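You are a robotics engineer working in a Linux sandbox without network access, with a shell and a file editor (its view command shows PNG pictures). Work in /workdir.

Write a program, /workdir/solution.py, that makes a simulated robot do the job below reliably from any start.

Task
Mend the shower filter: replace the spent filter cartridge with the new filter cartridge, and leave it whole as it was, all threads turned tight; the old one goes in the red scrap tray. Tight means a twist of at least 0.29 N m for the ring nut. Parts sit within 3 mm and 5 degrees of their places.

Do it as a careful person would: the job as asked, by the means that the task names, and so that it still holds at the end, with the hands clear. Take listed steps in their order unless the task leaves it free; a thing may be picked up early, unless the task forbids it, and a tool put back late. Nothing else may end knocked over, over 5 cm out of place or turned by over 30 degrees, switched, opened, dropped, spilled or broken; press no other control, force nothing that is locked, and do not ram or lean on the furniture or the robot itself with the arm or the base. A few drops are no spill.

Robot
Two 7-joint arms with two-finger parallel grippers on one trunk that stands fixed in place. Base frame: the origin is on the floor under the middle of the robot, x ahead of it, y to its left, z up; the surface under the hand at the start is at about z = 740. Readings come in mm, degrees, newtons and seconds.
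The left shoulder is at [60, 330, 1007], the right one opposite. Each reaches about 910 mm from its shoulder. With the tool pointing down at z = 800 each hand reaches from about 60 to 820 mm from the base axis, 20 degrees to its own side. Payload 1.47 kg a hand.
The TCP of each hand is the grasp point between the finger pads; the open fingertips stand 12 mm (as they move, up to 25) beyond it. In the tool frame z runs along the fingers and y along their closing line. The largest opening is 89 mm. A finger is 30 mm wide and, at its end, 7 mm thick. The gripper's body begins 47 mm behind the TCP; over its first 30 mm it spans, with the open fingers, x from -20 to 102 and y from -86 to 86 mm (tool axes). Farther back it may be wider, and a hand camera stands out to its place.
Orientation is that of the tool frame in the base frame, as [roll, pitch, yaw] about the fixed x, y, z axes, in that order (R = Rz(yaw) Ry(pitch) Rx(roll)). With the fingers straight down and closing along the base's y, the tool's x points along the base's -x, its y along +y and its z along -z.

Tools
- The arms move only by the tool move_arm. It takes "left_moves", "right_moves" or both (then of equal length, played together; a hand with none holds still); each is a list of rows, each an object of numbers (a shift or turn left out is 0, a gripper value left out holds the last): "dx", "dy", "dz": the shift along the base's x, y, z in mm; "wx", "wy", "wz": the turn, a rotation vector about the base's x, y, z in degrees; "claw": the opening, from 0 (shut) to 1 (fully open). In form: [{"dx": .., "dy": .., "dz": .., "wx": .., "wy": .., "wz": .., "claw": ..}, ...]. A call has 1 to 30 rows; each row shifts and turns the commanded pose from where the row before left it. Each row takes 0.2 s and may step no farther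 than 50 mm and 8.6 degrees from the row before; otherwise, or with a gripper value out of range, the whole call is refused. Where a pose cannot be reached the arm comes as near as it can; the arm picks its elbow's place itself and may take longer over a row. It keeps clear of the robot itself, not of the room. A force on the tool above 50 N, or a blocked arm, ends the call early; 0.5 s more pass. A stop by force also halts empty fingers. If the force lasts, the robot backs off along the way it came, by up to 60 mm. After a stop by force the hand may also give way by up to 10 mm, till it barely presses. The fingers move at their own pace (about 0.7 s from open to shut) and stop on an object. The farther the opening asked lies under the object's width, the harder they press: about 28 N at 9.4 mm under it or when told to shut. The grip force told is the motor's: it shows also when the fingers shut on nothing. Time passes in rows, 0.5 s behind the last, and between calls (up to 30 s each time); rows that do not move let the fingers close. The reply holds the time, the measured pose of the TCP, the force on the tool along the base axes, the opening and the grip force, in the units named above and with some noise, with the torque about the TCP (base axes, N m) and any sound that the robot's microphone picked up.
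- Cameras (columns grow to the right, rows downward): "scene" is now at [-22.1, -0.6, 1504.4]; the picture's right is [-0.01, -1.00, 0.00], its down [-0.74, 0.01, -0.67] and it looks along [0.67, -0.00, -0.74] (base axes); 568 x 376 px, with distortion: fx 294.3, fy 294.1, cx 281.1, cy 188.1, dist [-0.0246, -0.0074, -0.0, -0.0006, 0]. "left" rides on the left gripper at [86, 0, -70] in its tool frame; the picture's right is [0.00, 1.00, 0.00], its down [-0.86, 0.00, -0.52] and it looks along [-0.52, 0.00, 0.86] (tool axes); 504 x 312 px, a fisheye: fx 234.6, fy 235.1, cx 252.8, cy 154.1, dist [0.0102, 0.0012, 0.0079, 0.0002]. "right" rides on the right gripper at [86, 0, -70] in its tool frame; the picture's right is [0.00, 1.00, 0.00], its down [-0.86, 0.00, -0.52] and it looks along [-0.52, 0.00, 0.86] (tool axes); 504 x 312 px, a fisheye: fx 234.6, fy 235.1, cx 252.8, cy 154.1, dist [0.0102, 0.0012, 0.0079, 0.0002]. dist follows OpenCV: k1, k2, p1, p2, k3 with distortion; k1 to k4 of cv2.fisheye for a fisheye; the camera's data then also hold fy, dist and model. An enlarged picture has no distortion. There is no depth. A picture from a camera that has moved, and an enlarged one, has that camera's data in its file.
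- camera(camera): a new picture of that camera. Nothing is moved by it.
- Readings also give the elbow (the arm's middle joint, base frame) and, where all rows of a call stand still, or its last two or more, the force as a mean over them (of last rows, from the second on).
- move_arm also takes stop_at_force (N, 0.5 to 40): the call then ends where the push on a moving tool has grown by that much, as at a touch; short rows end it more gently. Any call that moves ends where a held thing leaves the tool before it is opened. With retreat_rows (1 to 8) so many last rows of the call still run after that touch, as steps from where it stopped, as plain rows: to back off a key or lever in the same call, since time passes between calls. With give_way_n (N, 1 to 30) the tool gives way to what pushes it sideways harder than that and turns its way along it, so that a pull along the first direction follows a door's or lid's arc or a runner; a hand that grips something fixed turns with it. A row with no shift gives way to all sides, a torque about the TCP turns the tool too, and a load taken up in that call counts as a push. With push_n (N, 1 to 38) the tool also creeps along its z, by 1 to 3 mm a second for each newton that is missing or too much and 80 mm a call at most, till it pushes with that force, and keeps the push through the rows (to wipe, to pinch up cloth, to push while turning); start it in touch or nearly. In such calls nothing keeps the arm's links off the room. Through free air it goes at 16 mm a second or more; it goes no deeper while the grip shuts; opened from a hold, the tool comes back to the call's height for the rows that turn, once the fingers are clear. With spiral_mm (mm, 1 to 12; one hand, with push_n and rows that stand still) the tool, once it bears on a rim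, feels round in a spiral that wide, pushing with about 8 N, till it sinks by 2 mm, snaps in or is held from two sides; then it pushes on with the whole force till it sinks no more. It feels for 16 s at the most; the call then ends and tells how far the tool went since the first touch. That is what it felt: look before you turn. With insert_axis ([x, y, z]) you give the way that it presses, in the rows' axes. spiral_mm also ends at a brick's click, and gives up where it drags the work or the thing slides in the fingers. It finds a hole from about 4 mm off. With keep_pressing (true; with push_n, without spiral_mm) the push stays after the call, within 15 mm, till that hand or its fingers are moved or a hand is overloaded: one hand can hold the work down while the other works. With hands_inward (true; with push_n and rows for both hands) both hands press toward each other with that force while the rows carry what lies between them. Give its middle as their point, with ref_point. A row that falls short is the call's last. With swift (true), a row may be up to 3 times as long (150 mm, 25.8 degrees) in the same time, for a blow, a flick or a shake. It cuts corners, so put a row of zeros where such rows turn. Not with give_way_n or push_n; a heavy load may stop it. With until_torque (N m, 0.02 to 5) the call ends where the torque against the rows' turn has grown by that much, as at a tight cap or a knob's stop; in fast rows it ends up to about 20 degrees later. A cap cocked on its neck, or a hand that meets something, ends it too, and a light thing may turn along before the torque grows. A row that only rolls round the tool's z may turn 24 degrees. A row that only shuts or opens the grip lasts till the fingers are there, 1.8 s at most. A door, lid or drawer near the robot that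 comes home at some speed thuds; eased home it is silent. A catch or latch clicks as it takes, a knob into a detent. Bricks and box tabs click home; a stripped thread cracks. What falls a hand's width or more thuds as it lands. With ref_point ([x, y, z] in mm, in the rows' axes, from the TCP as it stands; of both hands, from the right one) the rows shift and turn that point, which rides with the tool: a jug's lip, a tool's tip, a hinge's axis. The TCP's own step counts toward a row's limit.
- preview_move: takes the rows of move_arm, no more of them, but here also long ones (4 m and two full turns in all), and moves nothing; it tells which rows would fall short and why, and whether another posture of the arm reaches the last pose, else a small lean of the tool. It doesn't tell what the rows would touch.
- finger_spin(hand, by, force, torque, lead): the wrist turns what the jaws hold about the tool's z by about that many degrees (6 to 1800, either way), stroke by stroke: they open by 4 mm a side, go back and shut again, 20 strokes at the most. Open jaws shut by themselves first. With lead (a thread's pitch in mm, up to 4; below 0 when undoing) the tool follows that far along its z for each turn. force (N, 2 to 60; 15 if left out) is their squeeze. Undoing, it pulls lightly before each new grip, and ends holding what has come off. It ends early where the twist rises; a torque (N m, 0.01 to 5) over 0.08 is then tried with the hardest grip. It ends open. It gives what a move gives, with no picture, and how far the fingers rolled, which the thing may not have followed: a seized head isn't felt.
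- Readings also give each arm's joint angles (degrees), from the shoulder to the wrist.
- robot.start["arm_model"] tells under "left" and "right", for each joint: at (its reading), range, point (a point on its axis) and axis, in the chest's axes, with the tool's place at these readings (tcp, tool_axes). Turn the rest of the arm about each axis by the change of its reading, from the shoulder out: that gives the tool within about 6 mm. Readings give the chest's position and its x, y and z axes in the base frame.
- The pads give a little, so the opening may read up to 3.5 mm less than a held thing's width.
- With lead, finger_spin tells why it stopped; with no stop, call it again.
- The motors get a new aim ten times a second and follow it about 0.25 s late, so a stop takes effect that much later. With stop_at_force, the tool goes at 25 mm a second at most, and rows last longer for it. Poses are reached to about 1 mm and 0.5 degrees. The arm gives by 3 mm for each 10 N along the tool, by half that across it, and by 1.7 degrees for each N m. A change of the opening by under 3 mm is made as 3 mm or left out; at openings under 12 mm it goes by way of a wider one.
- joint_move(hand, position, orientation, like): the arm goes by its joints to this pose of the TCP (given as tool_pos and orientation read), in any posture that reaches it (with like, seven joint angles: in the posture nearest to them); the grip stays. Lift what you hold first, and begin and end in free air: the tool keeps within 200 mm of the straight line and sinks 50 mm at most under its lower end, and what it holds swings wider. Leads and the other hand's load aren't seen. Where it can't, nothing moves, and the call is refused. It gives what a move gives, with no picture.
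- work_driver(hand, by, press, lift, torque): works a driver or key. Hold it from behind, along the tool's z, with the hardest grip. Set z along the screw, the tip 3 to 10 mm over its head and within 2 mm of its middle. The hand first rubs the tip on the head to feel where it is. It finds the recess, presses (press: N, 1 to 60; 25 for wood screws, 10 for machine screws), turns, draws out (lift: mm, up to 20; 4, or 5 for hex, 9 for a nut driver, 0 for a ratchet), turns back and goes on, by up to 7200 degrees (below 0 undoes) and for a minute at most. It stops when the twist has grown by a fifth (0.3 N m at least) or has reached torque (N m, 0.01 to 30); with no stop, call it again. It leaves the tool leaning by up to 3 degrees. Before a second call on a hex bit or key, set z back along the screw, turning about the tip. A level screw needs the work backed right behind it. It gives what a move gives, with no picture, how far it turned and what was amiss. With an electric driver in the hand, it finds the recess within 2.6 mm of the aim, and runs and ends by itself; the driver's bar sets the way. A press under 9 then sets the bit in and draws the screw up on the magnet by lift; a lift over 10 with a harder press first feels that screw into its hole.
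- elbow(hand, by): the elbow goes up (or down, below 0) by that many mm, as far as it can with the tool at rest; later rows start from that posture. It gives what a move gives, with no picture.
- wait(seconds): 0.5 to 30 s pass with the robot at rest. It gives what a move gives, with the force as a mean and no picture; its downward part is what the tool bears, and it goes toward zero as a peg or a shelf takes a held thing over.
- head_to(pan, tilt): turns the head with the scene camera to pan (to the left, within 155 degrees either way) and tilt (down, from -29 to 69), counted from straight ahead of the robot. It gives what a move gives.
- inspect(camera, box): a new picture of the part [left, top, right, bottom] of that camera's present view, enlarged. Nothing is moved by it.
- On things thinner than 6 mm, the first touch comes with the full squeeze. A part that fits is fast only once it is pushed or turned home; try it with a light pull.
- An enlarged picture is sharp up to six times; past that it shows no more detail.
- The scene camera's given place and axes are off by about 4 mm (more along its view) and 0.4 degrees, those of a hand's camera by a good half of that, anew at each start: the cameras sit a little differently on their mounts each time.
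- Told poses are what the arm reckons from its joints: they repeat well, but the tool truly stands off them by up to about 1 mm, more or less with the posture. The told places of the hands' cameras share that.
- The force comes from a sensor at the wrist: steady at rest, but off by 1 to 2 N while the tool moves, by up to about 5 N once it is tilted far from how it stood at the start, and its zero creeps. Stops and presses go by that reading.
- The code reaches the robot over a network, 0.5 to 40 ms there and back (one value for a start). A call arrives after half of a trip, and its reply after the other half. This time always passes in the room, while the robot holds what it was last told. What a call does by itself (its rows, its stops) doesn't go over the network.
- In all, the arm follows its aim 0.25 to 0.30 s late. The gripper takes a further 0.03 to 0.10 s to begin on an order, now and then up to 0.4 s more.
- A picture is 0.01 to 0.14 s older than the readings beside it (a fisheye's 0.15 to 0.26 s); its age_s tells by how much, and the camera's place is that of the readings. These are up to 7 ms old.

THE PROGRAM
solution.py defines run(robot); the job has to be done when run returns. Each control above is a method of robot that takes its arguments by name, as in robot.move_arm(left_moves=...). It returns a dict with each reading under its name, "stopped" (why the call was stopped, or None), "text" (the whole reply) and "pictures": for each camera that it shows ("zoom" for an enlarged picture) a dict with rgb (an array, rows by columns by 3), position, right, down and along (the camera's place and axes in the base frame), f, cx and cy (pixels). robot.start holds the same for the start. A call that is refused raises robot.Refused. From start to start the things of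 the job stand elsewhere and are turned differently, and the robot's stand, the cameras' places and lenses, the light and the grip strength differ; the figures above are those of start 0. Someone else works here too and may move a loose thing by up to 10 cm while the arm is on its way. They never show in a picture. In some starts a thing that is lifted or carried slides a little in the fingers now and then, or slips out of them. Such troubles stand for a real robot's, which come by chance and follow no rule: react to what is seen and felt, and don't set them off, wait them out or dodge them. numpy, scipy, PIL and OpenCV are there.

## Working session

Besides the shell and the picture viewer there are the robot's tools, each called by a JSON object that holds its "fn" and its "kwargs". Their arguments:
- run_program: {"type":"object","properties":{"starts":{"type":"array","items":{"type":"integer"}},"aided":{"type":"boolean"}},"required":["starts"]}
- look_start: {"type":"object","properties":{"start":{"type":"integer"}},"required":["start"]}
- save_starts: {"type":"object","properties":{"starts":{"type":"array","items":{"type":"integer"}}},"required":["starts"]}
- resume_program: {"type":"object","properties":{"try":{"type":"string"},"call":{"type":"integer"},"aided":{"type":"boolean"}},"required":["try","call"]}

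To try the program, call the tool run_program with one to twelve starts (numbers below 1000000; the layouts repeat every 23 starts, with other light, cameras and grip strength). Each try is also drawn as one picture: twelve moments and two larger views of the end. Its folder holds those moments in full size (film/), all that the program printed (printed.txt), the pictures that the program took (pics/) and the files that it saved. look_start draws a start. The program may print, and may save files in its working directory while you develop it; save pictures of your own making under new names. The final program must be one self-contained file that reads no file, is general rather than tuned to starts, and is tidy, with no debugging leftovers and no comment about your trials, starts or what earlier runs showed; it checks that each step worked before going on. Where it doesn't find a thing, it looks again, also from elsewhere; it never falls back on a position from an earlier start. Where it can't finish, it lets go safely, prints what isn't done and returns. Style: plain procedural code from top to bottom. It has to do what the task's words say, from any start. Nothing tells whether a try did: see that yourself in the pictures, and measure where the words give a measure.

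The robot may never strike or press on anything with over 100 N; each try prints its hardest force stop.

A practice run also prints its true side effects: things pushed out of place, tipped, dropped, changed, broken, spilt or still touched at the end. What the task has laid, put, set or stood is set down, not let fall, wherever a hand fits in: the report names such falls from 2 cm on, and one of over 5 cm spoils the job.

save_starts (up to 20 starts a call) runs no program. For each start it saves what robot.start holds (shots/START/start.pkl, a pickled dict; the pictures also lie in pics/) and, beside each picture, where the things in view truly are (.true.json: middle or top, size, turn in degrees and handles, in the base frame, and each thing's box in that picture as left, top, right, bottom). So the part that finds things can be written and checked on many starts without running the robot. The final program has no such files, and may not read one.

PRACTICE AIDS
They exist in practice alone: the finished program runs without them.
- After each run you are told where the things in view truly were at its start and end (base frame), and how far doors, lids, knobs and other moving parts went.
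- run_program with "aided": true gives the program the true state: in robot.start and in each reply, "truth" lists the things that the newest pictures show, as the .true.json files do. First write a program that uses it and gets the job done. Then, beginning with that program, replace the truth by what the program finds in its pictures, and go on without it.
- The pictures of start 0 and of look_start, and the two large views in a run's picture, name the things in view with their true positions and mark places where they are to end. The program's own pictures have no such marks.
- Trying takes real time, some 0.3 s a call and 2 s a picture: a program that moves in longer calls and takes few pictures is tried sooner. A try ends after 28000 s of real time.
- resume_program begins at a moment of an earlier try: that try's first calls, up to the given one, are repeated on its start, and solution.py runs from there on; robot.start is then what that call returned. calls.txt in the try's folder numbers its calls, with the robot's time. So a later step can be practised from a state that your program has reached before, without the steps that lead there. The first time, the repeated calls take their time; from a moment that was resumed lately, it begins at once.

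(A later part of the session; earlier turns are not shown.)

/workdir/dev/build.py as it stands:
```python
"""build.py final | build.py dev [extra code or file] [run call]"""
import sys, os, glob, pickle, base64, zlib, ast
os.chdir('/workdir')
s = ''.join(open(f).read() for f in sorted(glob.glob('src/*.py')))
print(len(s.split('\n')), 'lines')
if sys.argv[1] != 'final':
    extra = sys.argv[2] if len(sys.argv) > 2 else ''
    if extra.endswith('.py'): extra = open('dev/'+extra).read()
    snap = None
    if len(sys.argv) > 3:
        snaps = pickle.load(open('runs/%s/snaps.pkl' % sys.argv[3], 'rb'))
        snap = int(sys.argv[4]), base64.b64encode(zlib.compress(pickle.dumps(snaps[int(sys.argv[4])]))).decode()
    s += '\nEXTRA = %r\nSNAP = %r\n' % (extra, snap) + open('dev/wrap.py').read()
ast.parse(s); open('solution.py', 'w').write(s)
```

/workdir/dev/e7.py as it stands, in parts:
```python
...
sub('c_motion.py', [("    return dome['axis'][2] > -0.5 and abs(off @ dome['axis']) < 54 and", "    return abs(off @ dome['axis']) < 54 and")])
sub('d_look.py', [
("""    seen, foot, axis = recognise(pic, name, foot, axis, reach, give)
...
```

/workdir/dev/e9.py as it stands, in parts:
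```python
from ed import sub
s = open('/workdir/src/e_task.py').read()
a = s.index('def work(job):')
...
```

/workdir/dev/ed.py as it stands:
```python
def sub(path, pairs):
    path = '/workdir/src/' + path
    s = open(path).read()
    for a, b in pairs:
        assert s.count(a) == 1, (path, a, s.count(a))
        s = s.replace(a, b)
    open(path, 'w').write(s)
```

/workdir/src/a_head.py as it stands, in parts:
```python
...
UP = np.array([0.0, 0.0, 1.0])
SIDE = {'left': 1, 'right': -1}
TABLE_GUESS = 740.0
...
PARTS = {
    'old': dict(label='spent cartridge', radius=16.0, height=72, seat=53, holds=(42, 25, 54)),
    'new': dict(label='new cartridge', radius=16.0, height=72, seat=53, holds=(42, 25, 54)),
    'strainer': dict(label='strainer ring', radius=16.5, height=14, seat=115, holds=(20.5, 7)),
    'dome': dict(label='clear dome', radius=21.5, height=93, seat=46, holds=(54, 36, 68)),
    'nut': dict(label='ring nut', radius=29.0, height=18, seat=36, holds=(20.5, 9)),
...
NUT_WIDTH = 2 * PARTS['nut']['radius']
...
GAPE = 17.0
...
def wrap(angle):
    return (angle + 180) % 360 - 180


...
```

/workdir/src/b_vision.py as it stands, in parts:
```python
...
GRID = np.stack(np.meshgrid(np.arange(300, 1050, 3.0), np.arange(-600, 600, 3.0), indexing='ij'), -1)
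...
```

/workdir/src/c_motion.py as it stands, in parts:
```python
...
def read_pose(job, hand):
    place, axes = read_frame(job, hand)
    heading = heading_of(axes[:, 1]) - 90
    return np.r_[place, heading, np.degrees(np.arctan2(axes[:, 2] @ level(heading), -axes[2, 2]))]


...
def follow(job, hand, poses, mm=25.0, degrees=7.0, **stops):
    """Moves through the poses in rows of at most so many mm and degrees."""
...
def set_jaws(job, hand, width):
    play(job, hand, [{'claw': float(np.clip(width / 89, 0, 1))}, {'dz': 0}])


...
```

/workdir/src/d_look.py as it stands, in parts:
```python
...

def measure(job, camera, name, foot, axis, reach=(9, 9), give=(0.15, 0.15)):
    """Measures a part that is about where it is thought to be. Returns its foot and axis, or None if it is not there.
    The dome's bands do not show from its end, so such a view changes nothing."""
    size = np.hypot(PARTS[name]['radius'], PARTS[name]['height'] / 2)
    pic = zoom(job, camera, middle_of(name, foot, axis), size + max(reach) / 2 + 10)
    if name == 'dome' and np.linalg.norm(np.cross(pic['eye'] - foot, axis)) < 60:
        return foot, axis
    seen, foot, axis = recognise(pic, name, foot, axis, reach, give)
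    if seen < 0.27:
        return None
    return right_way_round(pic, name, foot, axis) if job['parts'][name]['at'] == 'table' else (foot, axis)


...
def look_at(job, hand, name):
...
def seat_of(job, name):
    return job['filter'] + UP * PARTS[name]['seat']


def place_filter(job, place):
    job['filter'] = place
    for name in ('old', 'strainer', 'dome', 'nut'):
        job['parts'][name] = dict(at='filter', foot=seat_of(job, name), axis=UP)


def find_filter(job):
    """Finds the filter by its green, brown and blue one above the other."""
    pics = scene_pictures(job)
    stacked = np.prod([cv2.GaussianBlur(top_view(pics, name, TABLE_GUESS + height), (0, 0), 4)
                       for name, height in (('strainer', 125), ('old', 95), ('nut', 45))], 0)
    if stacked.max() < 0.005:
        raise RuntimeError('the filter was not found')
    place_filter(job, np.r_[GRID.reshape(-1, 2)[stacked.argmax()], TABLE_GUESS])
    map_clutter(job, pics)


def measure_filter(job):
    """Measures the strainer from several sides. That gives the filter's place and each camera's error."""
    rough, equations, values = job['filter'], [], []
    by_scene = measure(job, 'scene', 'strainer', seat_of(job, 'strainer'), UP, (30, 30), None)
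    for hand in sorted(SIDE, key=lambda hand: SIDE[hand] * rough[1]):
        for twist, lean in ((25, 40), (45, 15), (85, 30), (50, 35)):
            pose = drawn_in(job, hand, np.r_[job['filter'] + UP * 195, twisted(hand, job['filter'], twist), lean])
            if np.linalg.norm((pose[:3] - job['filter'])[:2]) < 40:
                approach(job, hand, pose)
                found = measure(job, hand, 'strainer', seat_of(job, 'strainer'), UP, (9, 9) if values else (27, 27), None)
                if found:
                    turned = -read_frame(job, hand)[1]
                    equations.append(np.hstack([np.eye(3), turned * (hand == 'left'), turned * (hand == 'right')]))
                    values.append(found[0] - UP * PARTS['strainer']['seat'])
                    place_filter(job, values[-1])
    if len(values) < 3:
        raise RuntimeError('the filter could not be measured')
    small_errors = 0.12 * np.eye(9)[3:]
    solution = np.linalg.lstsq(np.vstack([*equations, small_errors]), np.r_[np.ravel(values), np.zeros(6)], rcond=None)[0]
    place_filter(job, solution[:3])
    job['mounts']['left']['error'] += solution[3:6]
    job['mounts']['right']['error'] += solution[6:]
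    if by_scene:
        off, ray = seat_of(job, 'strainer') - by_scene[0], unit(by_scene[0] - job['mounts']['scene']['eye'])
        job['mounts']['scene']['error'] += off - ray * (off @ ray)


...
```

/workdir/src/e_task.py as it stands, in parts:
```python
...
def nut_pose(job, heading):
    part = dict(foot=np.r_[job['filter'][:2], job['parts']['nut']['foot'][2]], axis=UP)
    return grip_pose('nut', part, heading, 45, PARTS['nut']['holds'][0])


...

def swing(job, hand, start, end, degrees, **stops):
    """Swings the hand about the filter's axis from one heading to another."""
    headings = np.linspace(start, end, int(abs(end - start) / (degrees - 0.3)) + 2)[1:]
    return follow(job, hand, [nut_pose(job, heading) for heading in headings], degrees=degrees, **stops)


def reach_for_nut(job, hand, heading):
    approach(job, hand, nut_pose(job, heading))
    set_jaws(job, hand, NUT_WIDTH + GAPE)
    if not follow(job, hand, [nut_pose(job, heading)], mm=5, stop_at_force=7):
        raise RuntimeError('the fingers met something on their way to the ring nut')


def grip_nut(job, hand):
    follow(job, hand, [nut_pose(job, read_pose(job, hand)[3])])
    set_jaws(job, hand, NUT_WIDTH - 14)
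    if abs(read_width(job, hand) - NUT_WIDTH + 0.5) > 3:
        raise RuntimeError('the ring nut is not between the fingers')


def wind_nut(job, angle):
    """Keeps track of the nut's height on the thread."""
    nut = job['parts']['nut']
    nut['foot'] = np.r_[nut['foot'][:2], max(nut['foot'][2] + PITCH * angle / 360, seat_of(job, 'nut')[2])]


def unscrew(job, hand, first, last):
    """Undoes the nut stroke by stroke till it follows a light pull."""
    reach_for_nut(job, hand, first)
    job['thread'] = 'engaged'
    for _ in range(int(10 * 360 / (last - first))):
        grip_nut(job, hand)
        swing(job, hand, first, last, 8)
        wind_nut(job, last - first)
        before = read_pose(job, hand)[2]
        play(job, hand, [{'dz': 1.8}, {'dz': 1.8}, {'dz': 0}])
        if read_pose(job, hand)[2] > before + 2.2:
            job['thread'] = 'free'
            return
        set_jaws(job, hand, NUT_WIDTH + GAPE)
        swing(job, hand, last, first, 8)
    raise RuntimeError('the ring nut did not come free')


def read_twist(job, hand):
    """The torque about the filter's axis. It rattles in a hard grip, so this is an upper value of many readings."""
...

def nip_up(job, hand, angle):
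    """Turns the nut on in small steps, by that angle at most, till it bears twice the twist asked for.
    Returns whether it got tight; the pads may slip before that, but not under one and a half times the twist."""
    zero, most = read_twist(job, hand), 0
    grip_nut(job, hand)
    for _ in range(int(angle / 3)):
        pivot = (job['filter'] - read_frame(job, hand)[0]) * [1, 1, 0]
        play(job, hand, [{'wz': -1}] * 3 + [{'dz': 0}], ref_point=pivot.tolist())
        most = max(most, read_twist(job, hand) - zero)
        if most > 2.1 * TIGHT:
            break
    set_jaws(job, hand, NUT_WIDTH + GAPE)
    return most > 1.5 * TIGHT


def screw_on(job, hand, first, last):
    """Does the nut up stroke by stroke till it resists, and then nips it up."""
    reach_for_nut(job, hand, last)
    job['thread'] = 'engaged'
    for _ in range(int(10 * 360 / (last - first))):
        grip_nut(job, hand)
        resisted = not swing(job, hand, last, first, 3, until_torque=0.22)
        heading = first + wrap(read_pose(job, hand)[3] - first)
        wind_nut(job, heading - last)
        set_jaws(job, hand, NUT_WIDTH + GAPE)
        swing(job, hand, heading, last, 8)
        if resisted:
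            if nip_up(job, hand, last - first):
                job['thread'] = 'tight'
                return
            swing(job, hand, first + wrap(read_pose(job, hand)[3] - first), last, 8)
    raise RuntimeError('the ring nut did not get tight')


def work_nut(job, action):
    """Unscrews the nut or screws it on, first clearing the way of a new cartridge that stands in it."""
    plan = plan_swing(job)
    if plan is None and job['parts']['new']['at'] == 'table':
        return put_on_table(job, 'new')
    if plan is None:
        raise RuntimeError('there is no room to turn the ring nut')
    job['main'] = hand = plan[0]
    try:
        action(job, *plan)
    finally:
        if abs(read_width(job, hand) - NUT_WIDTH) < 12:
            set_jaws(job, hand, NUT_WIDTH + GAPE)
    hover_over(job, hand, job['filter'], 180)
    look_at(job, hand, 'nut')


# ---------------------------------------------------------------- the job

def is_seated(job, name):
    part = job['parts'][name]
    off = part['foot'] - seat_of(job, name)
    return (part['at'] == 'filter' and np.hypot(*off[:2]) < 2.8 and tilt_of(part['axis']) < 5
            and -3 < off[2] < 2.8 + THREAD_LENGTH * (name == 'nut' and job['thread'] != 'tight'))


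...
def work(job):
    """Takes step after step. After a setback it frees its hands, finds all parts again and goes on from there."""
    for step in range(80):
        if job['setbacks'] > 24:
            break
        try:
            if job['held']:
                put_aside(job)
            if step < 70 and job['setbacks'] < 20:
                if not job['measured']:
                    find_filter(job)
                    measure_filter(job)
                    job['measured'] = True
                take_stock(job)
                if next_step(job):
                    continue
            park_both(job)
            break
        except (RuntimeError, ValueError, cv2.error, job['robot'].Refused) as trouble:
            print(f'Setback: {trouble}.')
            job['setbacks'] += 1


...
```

```bash
cd /workdir && sed -n 1,16p runs/039_start29/log.txt | cut -c1-200; sed -n 100,147p runs/039_start29/log.txt | cut -c1-200; for s in 23 25 26 30 31 32 33; do echo "--- $s"; grep -A14 "^screw_on" runs/039_start$s/log.txt | cut -c1-170 | tr '\n' ';' | sed 's/   */ /g'; echo; done
```

```text
rough filter [633.  93. 740.]
   #3 s strainer seen 0.88 [654.9  96.4 849.6] tilt 0.0 moved [21.9  3.4 -5.4] | true [658.0, 100.0, 862.0] tilt 0 err [-3.1 -3.6 -5.4]
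   #4 r strainer seen 0.90 [660.8  98.8 854.1] tilt 0.0 moved [27.8  5.8 -0.9] | true [658.0, 100.0, 862.0] tilt 0 err [ 2.8 -1.2 -0.9]
   #5 r strainer seen 0.94 [660.1  97.5 853.8] tilt 0.0 moved [-0.7 -1.2 -0.3] | true [658.0, 100.0, 862.0] tilt 0 err [ 2.1 -2.5 -1.2]
   #6 l strainer seen 0.96 [662.  100.1 854.4] tilt 0.0 moved [1.9 2.6 0.5] | true [658.0, 100.0, 862.0] tilt 0 err [ 4.   0.1 -0.6]
   #7 l strainer seen 0.85 [661.1 101.1 853.2] tilt 0.0 moved [-0.9  1.  -1.2] | true [658.0, 100.0, 862.0] tilt 0 err [ 3.1  1.1 -1.8]
   #8 l strainer seen 0.94 [660.5 103.2 853.8] tilt 0.0 moved [-0.6  2.1  0.6] | true [658.0, 100.0, 862.0] tilt 0 err [ 2.5  3.2 -1.2]
   #9 l strainer seen 0.97 [661.5 101.4 854. ] tilt 0.0 moved [ 1.  -1.8  0.2] | true [658.0, 100.0, 862.0] tilt 0 err [ 3.5  1.4 -1. ]
filter [658.5 100.4 740. ] errors [ 2.1  0.5 -2.6] [ 1.   2.2 -2.1] [4.2 4.1 4.9]
== stock call 21 t=37 tight
   #12 s ident new at [500.   0. 762.] seen 0.05 [517.8 -81.1 758.1] tilt 92 head 120 | true [548.0, -92.0, 776.0] tilt 0 err [-48.2  42.  -19. ]
   #13 s ident new at [659. 100. 829.] seen 0.15 [786.3  92.3 755.9] tilt 85 head -102 | true [548.0, -92.0, 776.0] tilt 0 err [230.9 149.2 -17.1]
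   #14 s ident new at [582. -99. 762.] seen 0.69 [549.8 -92.5 740. ] tilt 0 head 76 | true [548.0, -92.0, 776.0] tilt 0 err [ 1.8 -0.4 -0. ]
   tray [698.1 360.5 744. ] [698.0, 360.0, 744.0] {'old': 'filter', 'new': 'table', 'strainer': 'filter', 'dome': 'filter', 'nut': 'filter'}
unscrew t=42 left 2 72
   #15 l nut seen 0.49 [657.9 100.7 784.1] tilt 0.0 moved [-0.6  0.2 -0.4] | true [658.0, 101.0, 793.0] tilt 0 err [-0.1 -0.3  0.1]
== stock call 387 t=662 free
   #83 s ident old at [699. 361. 780.] seen 0.81 [701.  360.5 740. ] tilt 0 head 119 | true [698.0, 360.0, 780.0] tilt 0 err [ 3.   0.6 -4. ]
   #84 s ident strainer at [658. 100. 762.] seen 0.03 [641.1  72.9 740. ] tilt 0 head 137 | true [658.0, 100.0, 862.0] tilt 0 err [ -16.9  -27.1 -115. ]
   #85 s ident strainer at [659. 100. 862.] seen 0.83 [658.9 100.3 855. ] tilt 0 head -70 | true [658.0, 100.0, 862.0] tilt 0 err [ 0.9  0.3 -0. ]
   #86 l strainer seen 0.90 [658.3 100.5 855.9] tilt 0.3 moved [0.4 0.6 0.7] | true [658.0, 100.0, 862.0] tilt 0 err [0.3 0.5 0.9]
   #87 s ident nut at [659. 100. 762.] seen 0.56 [665.6 100.7 776. ] tilt 0 head 27 | true [658.0, 100.0, 793.0] tilt 0 err [ 7.6  0.7 -8. ]
   #88 s ident nut at [659. 100. 785.] seen 0.54 [665.9 100.4 776. ] tilt 0 head 59 | true [658.0, 100.0, 793.0] tilt 0 err [ 7.9  0.4 -8. ]
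   #89 s ident nut at [666.  99. 762.] seen 0.54 [665.5 100.6 776. ] tilt 0 head 65 | true [658.0, 100.0, 793.0] tilt 0 err [ 7.5  0.6 -8. ]
   #90 s ident nut at [1011.  597.  762.] seen 0.25 [1046.3  628.1  740. ] tilt 0 head -159 | true [658.0, 100.0, 793.0] tilt 0 err [388.3 528.1 -44. ]
   #91 s ident nut at [693. 135. 762.] seen 0.54 [665.5 100.7 776. ] tilt 0 head 56 | true [658.0, 100.0, 793.0] tilt 0 err [ 7.5  0.7 -8. ]
   #92 s ident nut at [702.  72. 762.] seen 0.55 [665.8 100.4 776. ] tilt 0 head 98 | true [658.0, 100.0, 793.0] tilt 0 err [ 7.8  0.4 -8. ]
   #93 s ident nut at [648. 141. 762.] seen 0.55 [665.5 100.7 776. ] tilt 0 head 75 | true [658.0, 100.0, 793.0] tilt 0 err [ 7.5  0.7 -8. ]
   #94 l nut seen 0.51 [658.3 100.2 784.8] tilt 0.0 moved [-7.3 -0.5  8.8] | true [658.0, 100.0, 793.0] tilt 0 err [0.3 0.2 0.8]
   tray [698.  360.5 744. ] [698.0, 360.0, 744.0] {'old': 'tray', 'new': 'filter', 'strainer': 'filter', 'dome': 'filter', 'nut': 'filter'}
screw_on t=690 left 2 72
      t=708 left [652.6, 96.9, 813.5] F [-1.7, -0.2, 1.0] ['stopped in row 16 (left hand): the torque grew by the amount asked; the commanded pose is now the measured one']
nip_up t=711 [658.3 100.2 784.6]
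   twist -0.17 at 72.2
   twist -0.17 at 69.3
   twist -0.13 at 66.4
   twist -0.11 at 63.6
   twist -0.13 at 60.2
   twist -0.12 at 57.2
   twist -0.07 at 54.4
   twist -0.10 at 51.2
   twist -0.02 at 48.3
   twist -0.02 at 45.4
   twist -0.02 at 42.2
   twist 0.02 at 39.3
   twist 0.08 at 36.6
   twist 0.07 at 33.6
   twist 0.13 at 30.4
   twist 0.15 at 27.4
   twist 0.17 at 24.5
   twist 0.21 at 21.5
   twist 0.20 at 18.6
   twist 0.24 at 15.3
   twist 0.29 at 12.3
   twist 0.29 at 9.3
   twist 0.32 at 6.6
   twist 0.36 at 3.5
   #95 l nut seen 0.50 [658.3 100.5 784.1] tilt 0.0 moved [ 0.   0.4 -0.5] | true [658.0, 100.0, 793.0] tilt 0 err [0.3 0.5 0.1]
== stock call 736 t=1035 tight
   #98 s ident old at [699. 361. 780.] seen 0.83 [701.1 360.6 740. ] tilt 0 head 119 | true [698.0, 360.0, 780.0] tilt 0 err [ 3.1  0.6 -4. ]
   tray [698.  360.9 744. ] [698.0, 360.0, 744.0] {'old': 'tray', 'new': 'filter', 'strainer': 'filter', 'dome': 'filter', 'nut': 'filter'}
unscrew t=1040 left 2 72
   #99 l nut seen 0.50 [657.8  99.9 783.7] tilt 0.0 moved [-0.5 -0.6 -1. ] | true [658.0, 100.0, 793.0] tilt 0 err [-0.2 -0.1 -0.3]
== stock call 759 t=1074 free
--- 23
screw_on t=717 right -72 -2; t=1124 right [654.9, -92.6, 804.2] F [3.4, 1.8, -0.2] ['stopped in row 26 (right hand): the torque grew by the amount asked; the commanded pose is now the measured ;nip_up t=1127 [658. -99.8 775.4]; twist -0.10 at -2.2; twist 0.26 at -4.8; twist 0.62 at -8.1; #98 r nut seen 0.46 [658. -99.8 775.4] tilt 0.0 moved [-0. -0. 0.1] | true [658.0, -100.0, 785.0] tilt 0 err [-0. 0.2 -0.6];== stock call 647 t=1180 tight; #101 s ident old at [700. 162. 779.] seen 0.86 [704.7 164.5 739.3] tilt 0 head -79 | true [700.0, 162.0, 780.0] tilt 0 err [ 4.7 2.4 -4.7]; tray [700.5 162. 743.3] [698.0, 160.0, 744.0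] {'old': 'tray', 'new': 'filter', 'strainer': 'filter', 'dome': 'filter', 'nut': 'filter'};Done: the cartridge is replaced and the ring nut is tight.;
--- 25
screw_on t=799 left 4 64; t=1218 left [700.0, 99.2, 804.8] F [-0.7, 1.0, 1.5] ['stopped in row 23 (left hand): the torque grew by the amount asked; the commanded pose is now the measured one;nip_up t=1221 [707.3 100.4 775.9]; twist 0.01 at 63.6; twist 0.34 at 60.2; twist 0.49 at 57.3; twist 0.27 at 54.0; twist 0.36 at 51.4; twist 0.58 at 48.2; twist 0.74 at 45.9; #96 l nut seen 0.49 [707.3 100.2 775.7] tilt 0.0 moved [ 0. -0.3 -0.2] | true [708.0, 100.0, 785.0] tilt 0 err [-0.7 0.2 -0.3];== stock call 777 t=1318 tight; #99 s ident old at [751. 361. 780.] seen 0.83 [754.9 363.1 739.9] tilt 0 head 147 | true [751.0, 361.0, 780.0] tilt 0 err [ 3.9 2.1 -4.1]; tray [750. 361.5 743.9] [748.0, 360.0, 744.0] {'old': 'tray', 'new': 'filter', 'strainer': 'filter', 'dome': 'filter', 'nut': 'filter'};Done: the cartridge is replaced and the ring nut is tight.;
--- 26
screw_on t=733 right -72 -2; t=1141 right [650.4, -97.6, 804.4] F [0.7, -1.1, -1.3] ['stopped in row 8 (right hand): the torque grew by the amount asked; the commanded pose is now the measured ;nip_up t=1144 [ 657.6 -100.2 776.3]; twist 0.10 at -1.8; twist 0.67 at -4.8; twist 0.34 at -7.5; twist 0.38 at -10.6; twist 0.84 at -13.1; #98 r nut seen 0.47 [ 658.2 -100.1 776.2] tilt 0.0 moved [ 0.5 0.1 -0.1] | true [658.0, -100.0, 785.0] tilt 0 err [ 0.2 -0.1 0.2];== stock call 661 t=1224 tight; #101 s ident old at [709. 165. 776.] seen 0.83 [708.6 164.9 740.1] tilt 0 head -109 | true [702.0, 163.0, 780.0] tilt 0 err [ 6.6 1.9 -3.9]; tray [702. 162. 744.1] [698.0, 160.0, 744.0] {'old': 'tray', 'new': 'filter', 'strainer': 'filter', 'dome': 'filter', 'nut': 'filter'};Done: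 the cartridge is replaced and the ring nut is tight.;
--- 30
screw_on t=709 right -73 -8; t=1116 right [701.4, -146.7, 802.5] F [-0.1, -0.8, -0.6] ['stopped in row 11 (right hand): the torque grew by the amount asked; the commanded pose is now the measur;nip_up t=1119 [ 707.7 -151. 773.7]; twist 0.00 at -7.6; twist 0.18 at -10.3; twist 0.68 at -13.7; #94 r nut seen 0.48 [ 707.8 -151. 773.6] tilt 0.0 moved [ 0. 0. -0.1] | true [708.0, -150.0, 785.0] tilt 0 err [-0.2 -1. -2.4];== stock call 647 t=1172 tight; #97 s ident old at [747. 110. 777.] seen 0.89 [751.7 111.5 737.6] tilt 0 head 114 | true [748.0, 111.0, 780.0] tilt 0 err [ 3.7 0.5 -6.4]; tray [748.5 109.5 741.6] [748.0, 110.0, 744.0] {'old': 'tray', 'new': 'filter', 'strainer': 'filter', 'dome': 'filter', 'nut': 'filter'};Done: the cartridge is replaced and the ring nut is tight.;
--- 31
screw_on t=732 left 2 72; t=1136 left [650.3, 96.7, 805.5] F [1.0, 2.1, 1.5] ['stopped in row 23 (left hand): the torque grew by the amount asked; the commanded pose is now the measured one';nip_up t=1139 [657.6 98.4 776.5]; twist 0.03 at 71.8; twist 0.37 at 68.9; twist 0.17 at 66.1; twist 0.09 at 62.9; twist 0.26 at 60.2; twist 0.51 at 57.0; twist 0.40 at 54.4; twist 0.23 at 51.5; twist 0.68 at 48.4; #99 l nut seen 0.46 [657.4 98.5 776.4] tilt 0.0 moved [-0.1 0.1 -0.1] | true [658.0, 100.0, 785.0] tilt 0 err [-0.6 -1.5 0.4];== stock call 713 t=1276 tight; #102 s ident old at [701. 358. 781.] seen 0.71 [701.5 360. 740.5] tilt 0 head 163 | true [700.0, 360.0, 780.0] tilt 0 err [ 1.5 0. -3.5];
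--- 32
screw_on t=728 left 3 63; t=1143 left [700.7, 98.4, 804.8] F [1.5, 3.7, 1.6] ['stopped in row 21 (left hand): the torque grew by the amount asked; the commanded pose is now the measured one';nip_up t=1146 [707.6 99.8 776.3]; twist 0.09 at 63.7; twist 0.29 at 60.8; twist 0.42 at 58.0; twist 0.69 at 55.4; twist 0.88 at 52.6; #95 l nut seen 0.48 [707.7 99.6 776.3] tilt 0.0 moved [ 0.1 -0.2 -0. ] | true [708.0, 100.0, 785.0] tilt 0 err [-0.3 -0.4 0.3];== stock call 706 t=1217 tight; #98 s ident old at [747. 360. 780.] seen 0.83 [749.6 361. 740.3] tilt 0 head 127 | true [747.0, 360.0, 780.0] tilt 0 err [ 2.6 1. -3.7]; tray [747. 360. 744.3] [748.0, 360.0, 744.0] {'old': 'tray', 'new': 'filter', 'strainer': 'filter', 'dome': 'filter', 'nut': 'filter'};Done: the cartridge is replaced and the ring nut is tight.;
--- 33
screw_on t=694 right -72 -2; t=1107 right [650.5, -98.0, 803.7] F [0.9, 1.7, -1.7] ['stopped in row 7 (right hand): the torque grew by the amount asked; the commanded pose is now the measured o;nip_up t=1109 [657.6 -99.5 776.2]; twist -0.11 at -2.0; twist 0.11 at -5.3; twist 0.17 at -7.9; twist 0.11 at -10.8; twist 0.68 at -13.8; #97 r nut seen 0.48 [657.7 -99.4 776.8] tilt 0.0 moved [0.1 0.1 0.5] | true [658.0, -100.0, 785.0] tilt 0 err [-0.3 0.6 0.8];== stock call 650 t=1187 tight; #100 s ident old at [700. 160. 780.] seen 0.84 [705.8 162.9 739.9] tilt 0 head -86 | true [700.0, 161.0, 780.0] tilt 0 err [ 5.8 1.9 -4.1]; tray [700.5 162. 743.9] [698.0, 160.0, 744.0] {'old': 'tray', 'new': 'filter', 'strainer': 'filter', 'dome': 'filter', 'nut': 'filter'};Done: the cartridge is replaced and the ring nut is tight.;
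```

```bash
cd /workdir && sed -n 1,14p runs/039_start28/log.txt | cut -c1-200; for d in runs/03[3-9]_start*; do echo -n "$d: "; sed -n 1,12p $d/log.txt | grep -E "^rough|strainer seen" | sed -E 's/.*#[0-9]+ ([slr]) strainer seen ([0-9.]+).*moved (\[[^]]*\]).*/\1 \2/; s/.*#[0-9]+ ([slr]) strainer seen ([0-9.]+) None.*/\1 \2 None/' | tr '\n' ' '; grep -m1 "^filter" $d/log.txt; done
```

```text
rough filter [642.  -3. 740.]
   #3 s strainer seen 0.87 [661.7  -4.5 849.1] tilt 0.0 moved [19.7 -1.5 -5.9] | true [658.0, 0.0, 862.0] tilt 0 err [ 3.7 -4.5 -5.9]
   #4 l strainer seen 0.29 [638.2   2.2 882.6] tilt 0.0 moved [-3.8  5.2 27.6] | true [658.0, 0.0, 862.0] tilt 0 err [-19.8   2.2  27.6]
   #5 l strainer seen 0.25 None | true [658.0, 0.0, 862.0] tilt 0
   #6 l strainer seen 0.28 [647.2  -3.2 871.7] tilt 0.0 moved [  8.9  -5.3 -10.9] | true [658.0, 0.0, 862.0] tilt 0 err [-10.8  -3.2  16.7]
   #7 l strainer seen 0.96 [662.5   3.  854.9] tilt 0.0 moved [ 15.4   6.2 -16.9] | true [658.0, 0.0, 862.0] tilt 0 err [ 4.5  3.  -0.1]
   #8 r strainer seen 0.96 [658.3  -0.2 852.2] tilt 0.0 moved [-4.2 -3.2 -2.7] | true [658.0, 0.0, 862.0] tilt 0 err [ 0.3 -0.2 -2.8]
   #9 r strainer seen 0.85 [657.1   0.1 852.4] tilt 0.0 moved [-1.2  0.3  0.3] | true [658.0, 0.0, 862.0] tilt 0 err [-0.9  0.1 -2.6]
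   #10 r strainer seen 0.94 [658.6  -0.2 852.6] tilt 0.0 moved [ 1.4 -0.3  0.2] | true [658.0, 0.0, 862.0] tilt 0 err [ 0.6 -0.2 -2.4]
   #11 r strainer seen 0.96 [658.4  -0.4 852.4] tilt 0.0 moved [-0.1 -0.2 -0.3] | true [658.0, 0.0, 862.0] tilt 0 err [ 0.4 -0.4 -2.6]
filter [654.9   0.9 738.2] errors [ 5.3 -1.  16.6] [ 2.2 -0.2 -2.3] [-1.2  5.3 -1.3]
== stock call 25 t=41 tight
   #14 s ident new at [500.   0. 760.] seen 0.00 [475.4 -15.8 738.2] tilt 0 head 0 | true [619.0, -207.0, 776.0] tilt 0 err [-143.6  191.2   -1.8]
   #15 s ident new at [655.   1. 827.] seen 0.11 [737.1 -34.1 738.2] tilt 0 head -91 | true [619.0, -207.0, 776.0] tilt 0 err [118.1 172.9  -1.8]
runs/033_start11: rough filter [642.  99. 740.] s 0.88 r 0.93 r 0.85 r 0.96 l 0.95 l 0.86 l 0.94 l 0.96 filter [658.7 100.3 741. ] errors [ 2.8 -1.  -3.8] [-2.5 -0.2  1.8] [ 1.9 -1.   1.9]
runs/033_start13: rough filter [645.  -3. 740.] s 0.89 l 0.96 l 0.87 l 0.94 l 0.98 r 0.96 r 0.85 r 0.96 r 0.96 filter [658.6  -0.5 739.6] errors [ 3.7  0.1 -0.1] [ 2.6  1.5 -3.3] [-1.6  3.2 -1.7]
runs/033_start17: rough filter [648.   0. 740.] s 0.85 l 0.96 l 0.86 l 0.94 l 0.98 r 0.98 r 0.87 r 0.95 r 0.96 filter [658.4   0.1 740.3] errors [2.6 0.1 0.5] [ 1.9  1.  -0.9] [-2.2  1.2 -2.3]
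runs/033_start18: rough filter [642. 102. 740.] s 0.88 r 0.95 r 0.97 l 0.97 l 0.86 l 0.94 l 0.96 filter [657.2  99.7 739.2] errors [ 1.2 -2.2  1.1] [ 4.7 -1.6 -3.9] [ 0.3 -4.3 -0.2]
runs/033_start2: rough filter [699.  96. 740.] s 0.88 r 0.97 r 0.97 l 0.96 l 0.87 l 0.94 l 0.97 filter [708.4  99.7 740.8] errors [ 1.5 -1.4  4.3] [ 2.1  1.7 -4.7] [-2.2  1.6 -2.2]
runs/033_start21: rough filter [654.  51. 740.] s 0.87 r 0.96 r 0.85 r 0.97 l 0.96 l 0.87 l 0.96 l 0.97 filter [658.3  50.7 740.1] errors [ 1.3 -3.3 -1.3] [-0.6 -0.2  2. ] [-5.2  0.3 -5.5]
runs/033_start5: rough filter [642.   3. 740.] s 0.88 r 0.94 r 0.87 r 0.82 r 0.96 l 0.97 l 0.87 l 0.79 runs/033_start7: rough filter [ 702. -153.  740.] s 0.86 l 0.97 r 0.97 r 0.84 r 0.96 r 0.98 filter [ 708.1 -149.9  740.2] errors [1.4 0.6 4.9] [ 1.5 -0.4  0.1] [-3.8  4.9 -5.4]
runs/034_start13: runs/035_start13: runs/036_start13: runs/037_start7: runs/038_start7: runs/039_start23: rough filter [639. -96. 740.] s 0.81 l 0.95 l 0.95 l 0.96 r 0.96 r 0.86 r 0.97 r 0.96 filter [ 658.1 -100.   739.3] errors [-1.  -3.2  3.8] [ 2.1  3.4 -2.7] [ 0.7 -2.6  1.1]
runs/039_start24: rough filter [645. -39. 740.] s 0.88 l 0.95 l 0.89 l 0.97 r 0.96 r 0.87 r 0.96 r 0.98 filter [658.  -49.5 739.7] errors [ 0.4 -0.3 -1.5] [-1.5 -1.8  3.7] [-1.4 -8.8 -0.9]
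runs/039_start25: rough filter [684.  96. 740.] s 0.85 r 0.95 r 0.97 l 0.96 l 0.85 l 0.96 l 0.95 filter [707.9 100.6 739.9] errors [ 2.3 -1.1 -2.3] [1.3 2.2 0.1] [4.  1.2 4.5]
runs/039_start26: rough filter [648. -99. 740.] s 0.89 l 0.97 l 0.96 r 0.98 r 0.85 r 0.95 r 0.97 filter [658.3 -99.8 740.1] errors [1.2 2.3 1.7] [ 3.4  0.4 -5.4] [-1.4  2.6 -1.9]
runs/039_start27: rough filter [633.  96. 740.] s 0.86 r 0.89 r 0.96 l 0.96 l 0.86 l 0.95 l 0.97 filter [658.  100.3 738.3] errors [ 3.2 -2.3 -0.3] [ 3.7 -0.5 -1.6] [4.2 2.3 4.6]
runs/039_start28: rough filter [642.  -3. 740.] s 0.87 l 0.29 l 0.25 None l 0.28 l 0.96 r 0.96 r 0.85 r 0.94 r 0.96 filter [654.9   0.9 738.2] errors [ 5.3 -1.  16.6] [ 2.2 -0.2 -2.3] [-1.2  5.3 -1.3]
runs/039_start29: rough filter [633.  93. 740.] s 0.88 r 0.90 r 0.94 l 0.96 l 0.85 l 0.94 l 0.97 filter [658.5 100.4 740. ] errors [ 2.1  0.5 -2.6] [ 1.   2.2 -2.1] [4.2 4.1 4.9]
runs/039_start30: rough filter [ 696. -144.  740.] s 0.85 l 0.98 r 0.96 r 0.87 r 0.95 r 0.96 filter [ 708.6 -150.6  737.6] errors [ 2.4 -1.   4.4] [ 2.7  1.3 -6.4] [-3.4 -4.6 -2.8]
runs/039_start31: rough filter [642. 102. 740.] s 0.89 r 0.93 r 0.96 r 0.98 l 0.98 l 0.86 l 0.93 l 0.98 filter [657.8  98.8 740.5] errors [-2.2 -1.   1.3] [-1.6  1.5  1.5] [ 1.9 -6.5  1. ]
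runs/039_start32: rough filter [684.  99. 740.] s 0.91 r 0.93 r 0.89 l 0.97 l 0.87 l 0.95 l 0.97 filter [708.1  99.9 740.3] errors [ 1.5 -1.3 -0.2] [ 1.5  1.4 -1.3] [ 4.6 -0.5  5. ]
runs/039_start33: rough filter [642. -96. 740.] s 0.87 l 0.93 l 0.98 r 0.97 r 0.87 r 0.96 r 0.97 filter [658.  -99.7 739.9] errors [ 3.2  0.6 -1.7] [0.4 0.4 2.3] [-0.4 -1.9 -0.1]
runs/039_start5: rough filter [642.   3. 740.] s 0.89 r 0.93 r 0.87 r 0.96 r 0.96 l 0.97 l 0.88 l 0.95 l 0.98 filter [658.3  -0.  740. ] errors [-3.5 -0.7  5.7] [-2.3  2.7  3.9] [ 1.2 -3.7  1.3]
```

```bash
cd /workdir/dev && cp -r ../src src_bak2 && cat > /tmp/p1.py <<'EOF'
from ed import sub
sub('d_look.py', [
("def measure(job, camera, name, foot, axis, reach=(9, 9), give=(0.15, 0.15)):", "def measure(job, camera, name, foot, axis, reach=(9, 9), give=(0.15, 0.15), least=0.27):"),
("    if seen < 0.27:\n", "    if seen < least:\n"),
('''    """Finds the filter by its green, brown and blue one above the other."""''', '''    """Finds the filter by the green, brown and blue that its near side shows one above the other."""'''),
("np.r_[GRID.reshape(-1, 2)[stacked.argmax()], TABLE_GUESS])", "np.r_[GRID.reshape(-1, 2)[stacked.argmax()] + [PARTS['old']['radius'], 0], TABLE_GUESS])"),
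('''    rough, equations, values = job['filter'], [], []
    by_scene = measure(job, 'scene', 'strainer', seat_of(job, 'strainer'), UP, (30, 30), None)
    for hand in sorted(SIDE, key=lambda hand: SIDE[hand] * rough[1]):
''', '''    by_scene = measure(job, 'scene', 'strainer', seat_of(job, 'strainer'), UP, (30, 30), None, 0.6)
    if by_scene:
        place_filter(job, np.r_[by_scene[0][:2], TABLE_GUESS])
    equations, values = [], []
    for hand in sorted(SIDE, key=lambda hand: SIDE[hand] * job['filter'][1]):
'''),
('''                found = measure(job, hand, 'strainer', seat_of(job, 'strainer'), UP, (9, 9) if values else (27, 27), None)
''', '''                found = measure(job, hand, 'strainer', seat_of(job, 'strainer'), UP, (21, 21), None, 0.6)
'''),
('''    if len(values) < 3:
        raise RuntimeError('the filter could not be measured')
    small_errors = 0.12 * np.eye(9)[3:]
    solution = np.linalg.lstsq(np.vstack([*equations, small_errors]), np.r_[np.ravel(values), np.zeros(6)], rcond=None)[0]
''', '''    small_errors = 0.12 * np.eye(9)[3:]
    solution = np.linalg.pinv(np.vstack([*equations, small_errors])) @ np.r_[np.ravel(values), np.zeros(6)]
    if len(values) < 3 or abs(np.array(equations) @ solution - values).max() > 3:
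        raise RuntimeError('the filter could not be measured')
'''),
])
sub('e_task.py', [
('''def swing(job, hand, start, end, degrees, **stops):
    """Swings the hand about the filter's axis from one heading to another."""
''', '''def swing(job, hand, end, degrees=8, **stops):
    """Swings the hand about the filter's axis to that heading."""
    start = end + wrap(read_pose(job, hand)[3] - end)
'''),
("    return follow(job, hand, [nut_pose(job, heading) for heading in headings], degrees=degrees, **stops)", "    follow(job, hand, [nut_pose(job, heading) for heading in headings], degrees=degrees, **stops)"),
("        swing(job, hand, first, last, 8)\n", "        swing(job, hand, last)\n"),
("        swing(job, hand, last, first, 8)\n", "        swing(job, hand, first)\n"),
('''def nip_up(job, hand, angle):
    """Turns the nut on in small steps, by that angle at most, till it bears twice the twist asked for.
    Returns whether it got tight; the pads may slip before that, but not under one and a half times the twist."""
    zero, most = read_twist(job, hand), 0
    grip_nut(job, hand)
    for _ in range(int(angle / 3)):
''', '''def nip_up(job, hand, heading):
    """Turns the nut on from that heading in small steps, till it bears twice the twist asked for. Returns whether
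    it got tight; the pads may slip before that, but not under one and a half times the twist.
    The sensor's zero changes with the heading, so it is first read with open fingers at both ends of the way."""
    steps, zeros, most = 11, [], 0
    for end in (heading - 3 * steps, heading):
        swing(job, hand, end)
        zeros.append(read_twist(job, hand))
    grip_nut(job, hand)
    for zero in np.linspace(zeros[1], zeros[0], steps + 1)[1:]:
'''),
('''    """Does the nut up stroke by stroke till it resists, and then nips it up."""
    reach_for_nut(job, hand, last)
    job['thread'] = 'engaged'
    for _ in range(int(10 * 360 / (last - first))):
        grip_nut(job, hand)
        resisted = not swing(job, hand, last, first, 3, until_torque=0.22)
        heading = first + wrap(read_pose(job, hand)[3] - first)
        wind_nut(job, heading - last)
        set_jaws(job, hand, NUT_WIDTH + GAPE)
        swing(job, hand, heading, last, 8)
        if resisted:
            if nip_up(job, hand, last - first):
                job['thread'] = 'tight'
                return
            swing(job, hand, first + wrap(read_pose(job, hand)[3] - first), last, 8)
    raise RuntimeError('the ring nut did not get tight')
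''', '''    """Does the nut up stroke by stroke till it resists right from a stroke's beginning, and then nips it up."""
    reach_for_nut(job, hand, last)
    job['thread'] = 'engaged'
    deadline = job['reply']['time_s'] + 1500
    while job['reply']['time_s'] < deadline:
        grip_nut(job, hand)
        swing(job, hand, first, 3, until_torque=0.22)
        turned = wrap(last - read_pose(job, hand)[3])
        wind_nut(job, -turned)
        set_jaws(job, hand, NUT_WIDTH + GAPE)
        if turned < 15 and nip_up(job, hand, last):
            job['thread'] = 'tight'
            return
        swing(job, hand, last)
    raise RuntimeError('the ring nut did not get tight')
'''),
('''    look_at(job, hand, 'nut')


# ---''', '''    look_at(job, hand, 'nut')
    if job['thread'] == 'tight' and not is_seated(job, 'nut'):
        raise RuntimeError('the ring nut got tight before it was down')


# ---'''),
("            if step < 70 and job['setbacks'] < 20:", "            if step < 70 and job['setbacks'] < 20 and job['reply']['time_s'] < 7000:"),
])
EOF
PYTHONPATH=. python3 /tmp/p1.py && cd .. && python3 dev/build.py dev
```

```text
1311 lines
```

{"fn": "run_program", "kwargs": {"starts": [28,29,31], "aided": true}}

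```text
start 28: the program ran to its end; ended at 1264 s after 748 calls; force stops 0; side effects: none; picture: runs/040_start28/film.png
truly, at the start (base frame, mm): new filter cartridge middle [619.0, -207.0, 776.0], turned -156.0 degrees; strainer ring middle [658.0, 0.0, 862.0], turned -90.0 degrees; clear filter dome middle [658.0, 0.0, 832.0], turned -90.0 degrees; ring nut middle [658.0, 0.0, 785.0], turned -90.0 degrees; spent filter cartridge middle [658.0, 0.0, 829.0], turned -90.0 degrees; scrap top [698.0, 260.0, 744.0], turned -90.0 degrees
truly, at the end (base frame, mm): new filter cartridge middle [659.0, 0.0, 829.0], turned -131.0 degrees; strainer ring middle [659.0, -1.0, 862.0], turned -90.0 degrees; clear filter dome middle [659.0, 0.0, 832.0], turned -88.0 degrees; ring nut middle [658.0, 0.0, 785.0], turned -42.0 degrees; spent filter cartridge middle [700.0, 259.0, 780.0], turned -65.0 degrees; scrap top [698.0, 260.0, 744.0], turned -90.0 degrees
Done: the cartridge is replaced and the ring nut is tight.
END t=1264 cpu=34 made slips=0

start 29: the program ran to its end; ended at 1350 s after 802 calls; force stops 0; side effects: none; picture: runs/040_start29/film.png
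truly, at the start (base frame, mm): new filter cartridge middle [548.0, -92.0, 776.0], turned 82.0 degrees; strainer ring middle [658.0, 100.0, 862.0], turned -90.0 degrees; clear filter dome middle [658.0, 100.0, 832.0], turned -90.0 degrees; ring nut middle [658.0, 100.0, 785.0], turned -90.0 degrees; spent filter cartridge middle [658.0, 100.0, 829.0], turned -90.0 degrees; scrap top [698.0, 360.0, 744.0], turned -90.0 degrees; red scrap tray middle [698.0, 360.0, 752.0], turned -90.0 degrees
truly, at the end (base frame, mm): new filter cartridge middle [659.0, 100.0, 829.0], turned 101.0 degrees; strainer ring middle [658.0, 100.0, 862.0], turned -87.0 degrees; clear filter dome middle [658.0, 100.0, 832.0], turned -88.0 degrees; ring nut middle [658.0, 100.0, 785.0], turned -119.0 degrees; spent filter cartridge middle [695.0, 360.0, 780.0], turned -65.0 degrees; scrap top [698.0, 360.0, 744.0], turned -90.0 degrees
Done: the cartridge is replaced and the ring nut is tight.
END t=1349 cpu=32 made slips=0

start 31: the program ran to its end; ended at 1264 s after 726 calls; force stops 0; side effects: none; picture: runs/040_start31/film.png
truly, at the start (base frame, mm): new filter cartridge middle [737.0, -17.0, 776.0], turned 3.0 degrees; strainer ring middle [658.0, 100.0, 862.0], turned -90.0 degrees; clear filter dome middle [658.0, 100.0, 832.0], turned -90.0 degrees; ring nut middle [658.0, 100.0, 785.0], turned -90.0 degrees; spent filter cartridge middle [658.0, 100.0, 829.0], turned -90.0 degrees; scrap top [698.0, 360.0, 744.0], turned -90.0 degrees
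truly, at the end (base frame, mm): new filter cartridge middle [659.0, 101.0, 829.0], turned 18.0 degrees; strainer ring middle [659.0, 100.0, 862.0], turned -90.0 degrees; clear filter dome middle [658.0, 101.0, 832.0], turned -91.0 degrees; ring nut middle [658.0, 100.0, 785.0], turned -48.0 degrees; spent filter cartridge middle [697.0, 361.0, 780.0], turned -66.0 degrees; scrap top [698.0, 360.0, 744.0], turned -90.0 degrees
Done: the cartridge is replaced and the ring nut is tight.
END t=1264 cpu=33 made slips=0
```

```bash
cd /workdir; for s in 28 29 31; do echo "--- $s"; grep -m1 "^filter" runs/040_start$s/log.txt; grep -A200 "^screw_on" runs/040_start$s/log.txt | sed -E 's/.*t=([0-9]+) .*stopped in row ([0-9]+).*/t\1 r\2/' | cut -c1-120 | tr '\n' ';' | sed 's/   */ /g'; echo; done
```

```text
--- 28
filter [658.5   0.3 739.2] errors [ 4.3 -1.  -2.1] [-1.1  0.5 -1.4] [1.  4.8 0.9]
screw_on t=705 left -6 59;t1112 r23;t1119 r2;nip_up t=1120 [658. 0.5 775.2]; twist -0.05 at 26.1; twist -0.01 at 59.3; twist 0.39 at 56.5; twist 0.38 at 53.3; twist 0.26 at 50.3; twist 0.14 at 46.9; twist 0.07 at 44.0; twist 0.53 at 41.2; twist 0.48 at 38.6; twist 0.88 at 35.7; #99 l nut seen 0.45 [658.5 0.6 774.7] tilt 0.0 moved [ 0.5 0.1 -0.4] | true [658.0, 0.0, 785.0] tilt 0 err [ 0.5 ;== stock call 743 t=1258 tight; #102 s ident old at [700. 259. 780.] seen 0.87 [704.9 258.6 739.2] tilt 0 head 122 | true [700.0, 259.0, 780.0] tilt ; tray [700.5 259.5 743.2] [698.0, 260.0, 744.0] {'old': 'tray', 'new': 'filter', 'strainer': 'filter', 'dome': 'filter;Done: the cartridge is replaced and the ring nut is tight.;
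--- 29
filter [657.9 100.6 739.7] errors [ 2.6  0.8 -2.6] [ 1.7  2.  -2.1] [3.7 4.3 4.3]
screw_on t=674 left 2 72;t690 r13;t700 r18;t710 r19;t721 r21;t732 r17;t743 r18;t754 r16;t764 r16;t774 r17;t785 r17;t794 r13;t804 r20;t814 r16;t825 r19;t836 r18;t848 r20;t859 r18;t870 r21;t880 r15;t891 r15;t901 r14;t912 r21;t923 r17;t933 r16;t942 r16;t952 r17;t962 r14;t972 r18;t983 r20;t995 r20;t1006 r17;t1018 r15;t1030 r23;t1041 r19;t1053 r23;t1065 r19;t1076 r18;t1087 r21;t1098 r20;t1109 r15;t1119 r19;t1130 r18;t1141 r20;t1151 r14;t1161 r17;t1172 r18;t1182 r16;t1192 r17;t1200 r9;t1205 r2;nip_up t=1206 [657.5 100.1 775.9]; twist -0.03 at 39.0; twist -0.18 at 71.7; twist 0.37 at 69.3; twist 0.23 at 66.3; twist 0.39 at 63.1; twist 0.32 at 59.7; twist 0.21 at 56.5; twist 0.04 at 53.4; twist 0.42 at 50.7; twist 0.60 at 48.4; #95 l nut seen 0.47 [657.8 100.2 775.3] tilt 0.0 moved [ 0.3 0.1 -0.5] | true [658.0, 100.0, 785.0] tilt 0 err [-0.2;== stock call 797 t=1344 tight; #98 s ident old at [696. 360. 779.] seen 0.82 [697.1 360.4 739.7] tilt 0 head 119 | true [695.0, 360.0, 780.0] tilt 0; tray [696. 360. 743.7] [698.0, 360.0, 744.0] {'old': 'tray', 'new': 'filter', 'strainer': 'filter', 'dome': 'filter;Done: the cartridge is replaced and the ring nut is tight.;
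--- 31
filter [657.8  98.7 740.5] errors [-2.1 -1.1  1.2] [-1.6  1.4  1.5] [ 1.9 -6.6  1. ]
screw_on t=703 left 2 72;t1096 r20;t1104 r5;nip_up t=1105 [657.5 98.3 776.6]; twist 0.03 at 39.0; twist 0.02 at 71.8; twist 0.24 at 68.9; twist 0.09 at 65.7; twist 0.14 at 62.9; twist 0.52 at 59.9; twist 0.59 at 56.9; twist 0.54 at 54.4; twist 0.48 at 51.5; twist 0.71 at 48.5; #98 l nut seen 0.47 [657.8 97.9 776.9] tilt 0.0 moved [ 0.4 -0.3 0.3] | true [658.0, 100.0, 785.0] tilt 0 err [-0.2;== stock call 721 t=1258 tight; #101 s ident old at [698. 360. 781.] seen 0.72 [699. 361.8 740.5] tilt 0 head 127 | true [697.0, 361.0, 780.0] tilt ; tray [697.5 360. 744.5] [698.0, 360.0, 744.0] {'old': 'tray', 'new': 'filter', 'strainer': 'filter', 'dome': 'filter;Done: the cartridge is replaced and the ring nut is tight.;
```

View /workdir/runs/040_start29/film.png

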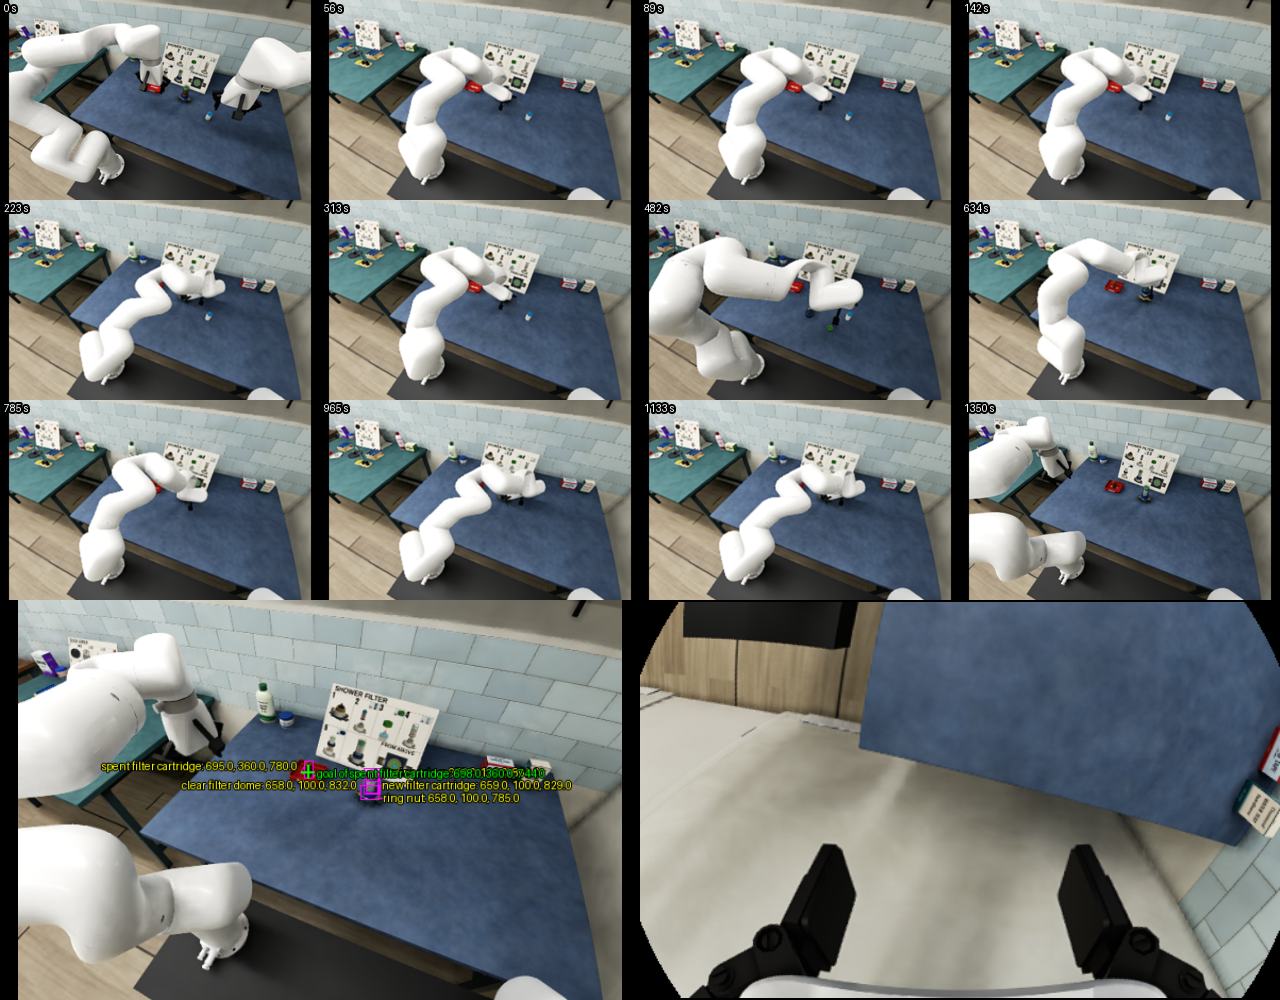

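```bash
cd /workdir && ls -t dev | head -80 | tr '\n' ' '; echo; ls dev/x_* ; cat notes* dev/notes* 2>/dev/null | head -50
```

```text
src_bak2 src_bak1 e28.py e27.py wrap.py e26.py pl.py e25.py e24.py e23.py e22.py e21.py cover2.py e20.py e19.py e18.py e17.py e16.py e15.py e14.py e13.py v1.py evt.py e12.py why.py e11.py cover.py e10.py e9.py evi.py e8.py x_stage.py e7.py fl.py ed.py build.py ev.py x_chat.py prof.py data.py sol.py lay.py vt.py vision_old.py sl.py e6.py lib0.py e5.py e4.py kin.py e3.py e2.py ov.py e1.py 
dev/x_chat.py
dev/x_stage.py
```

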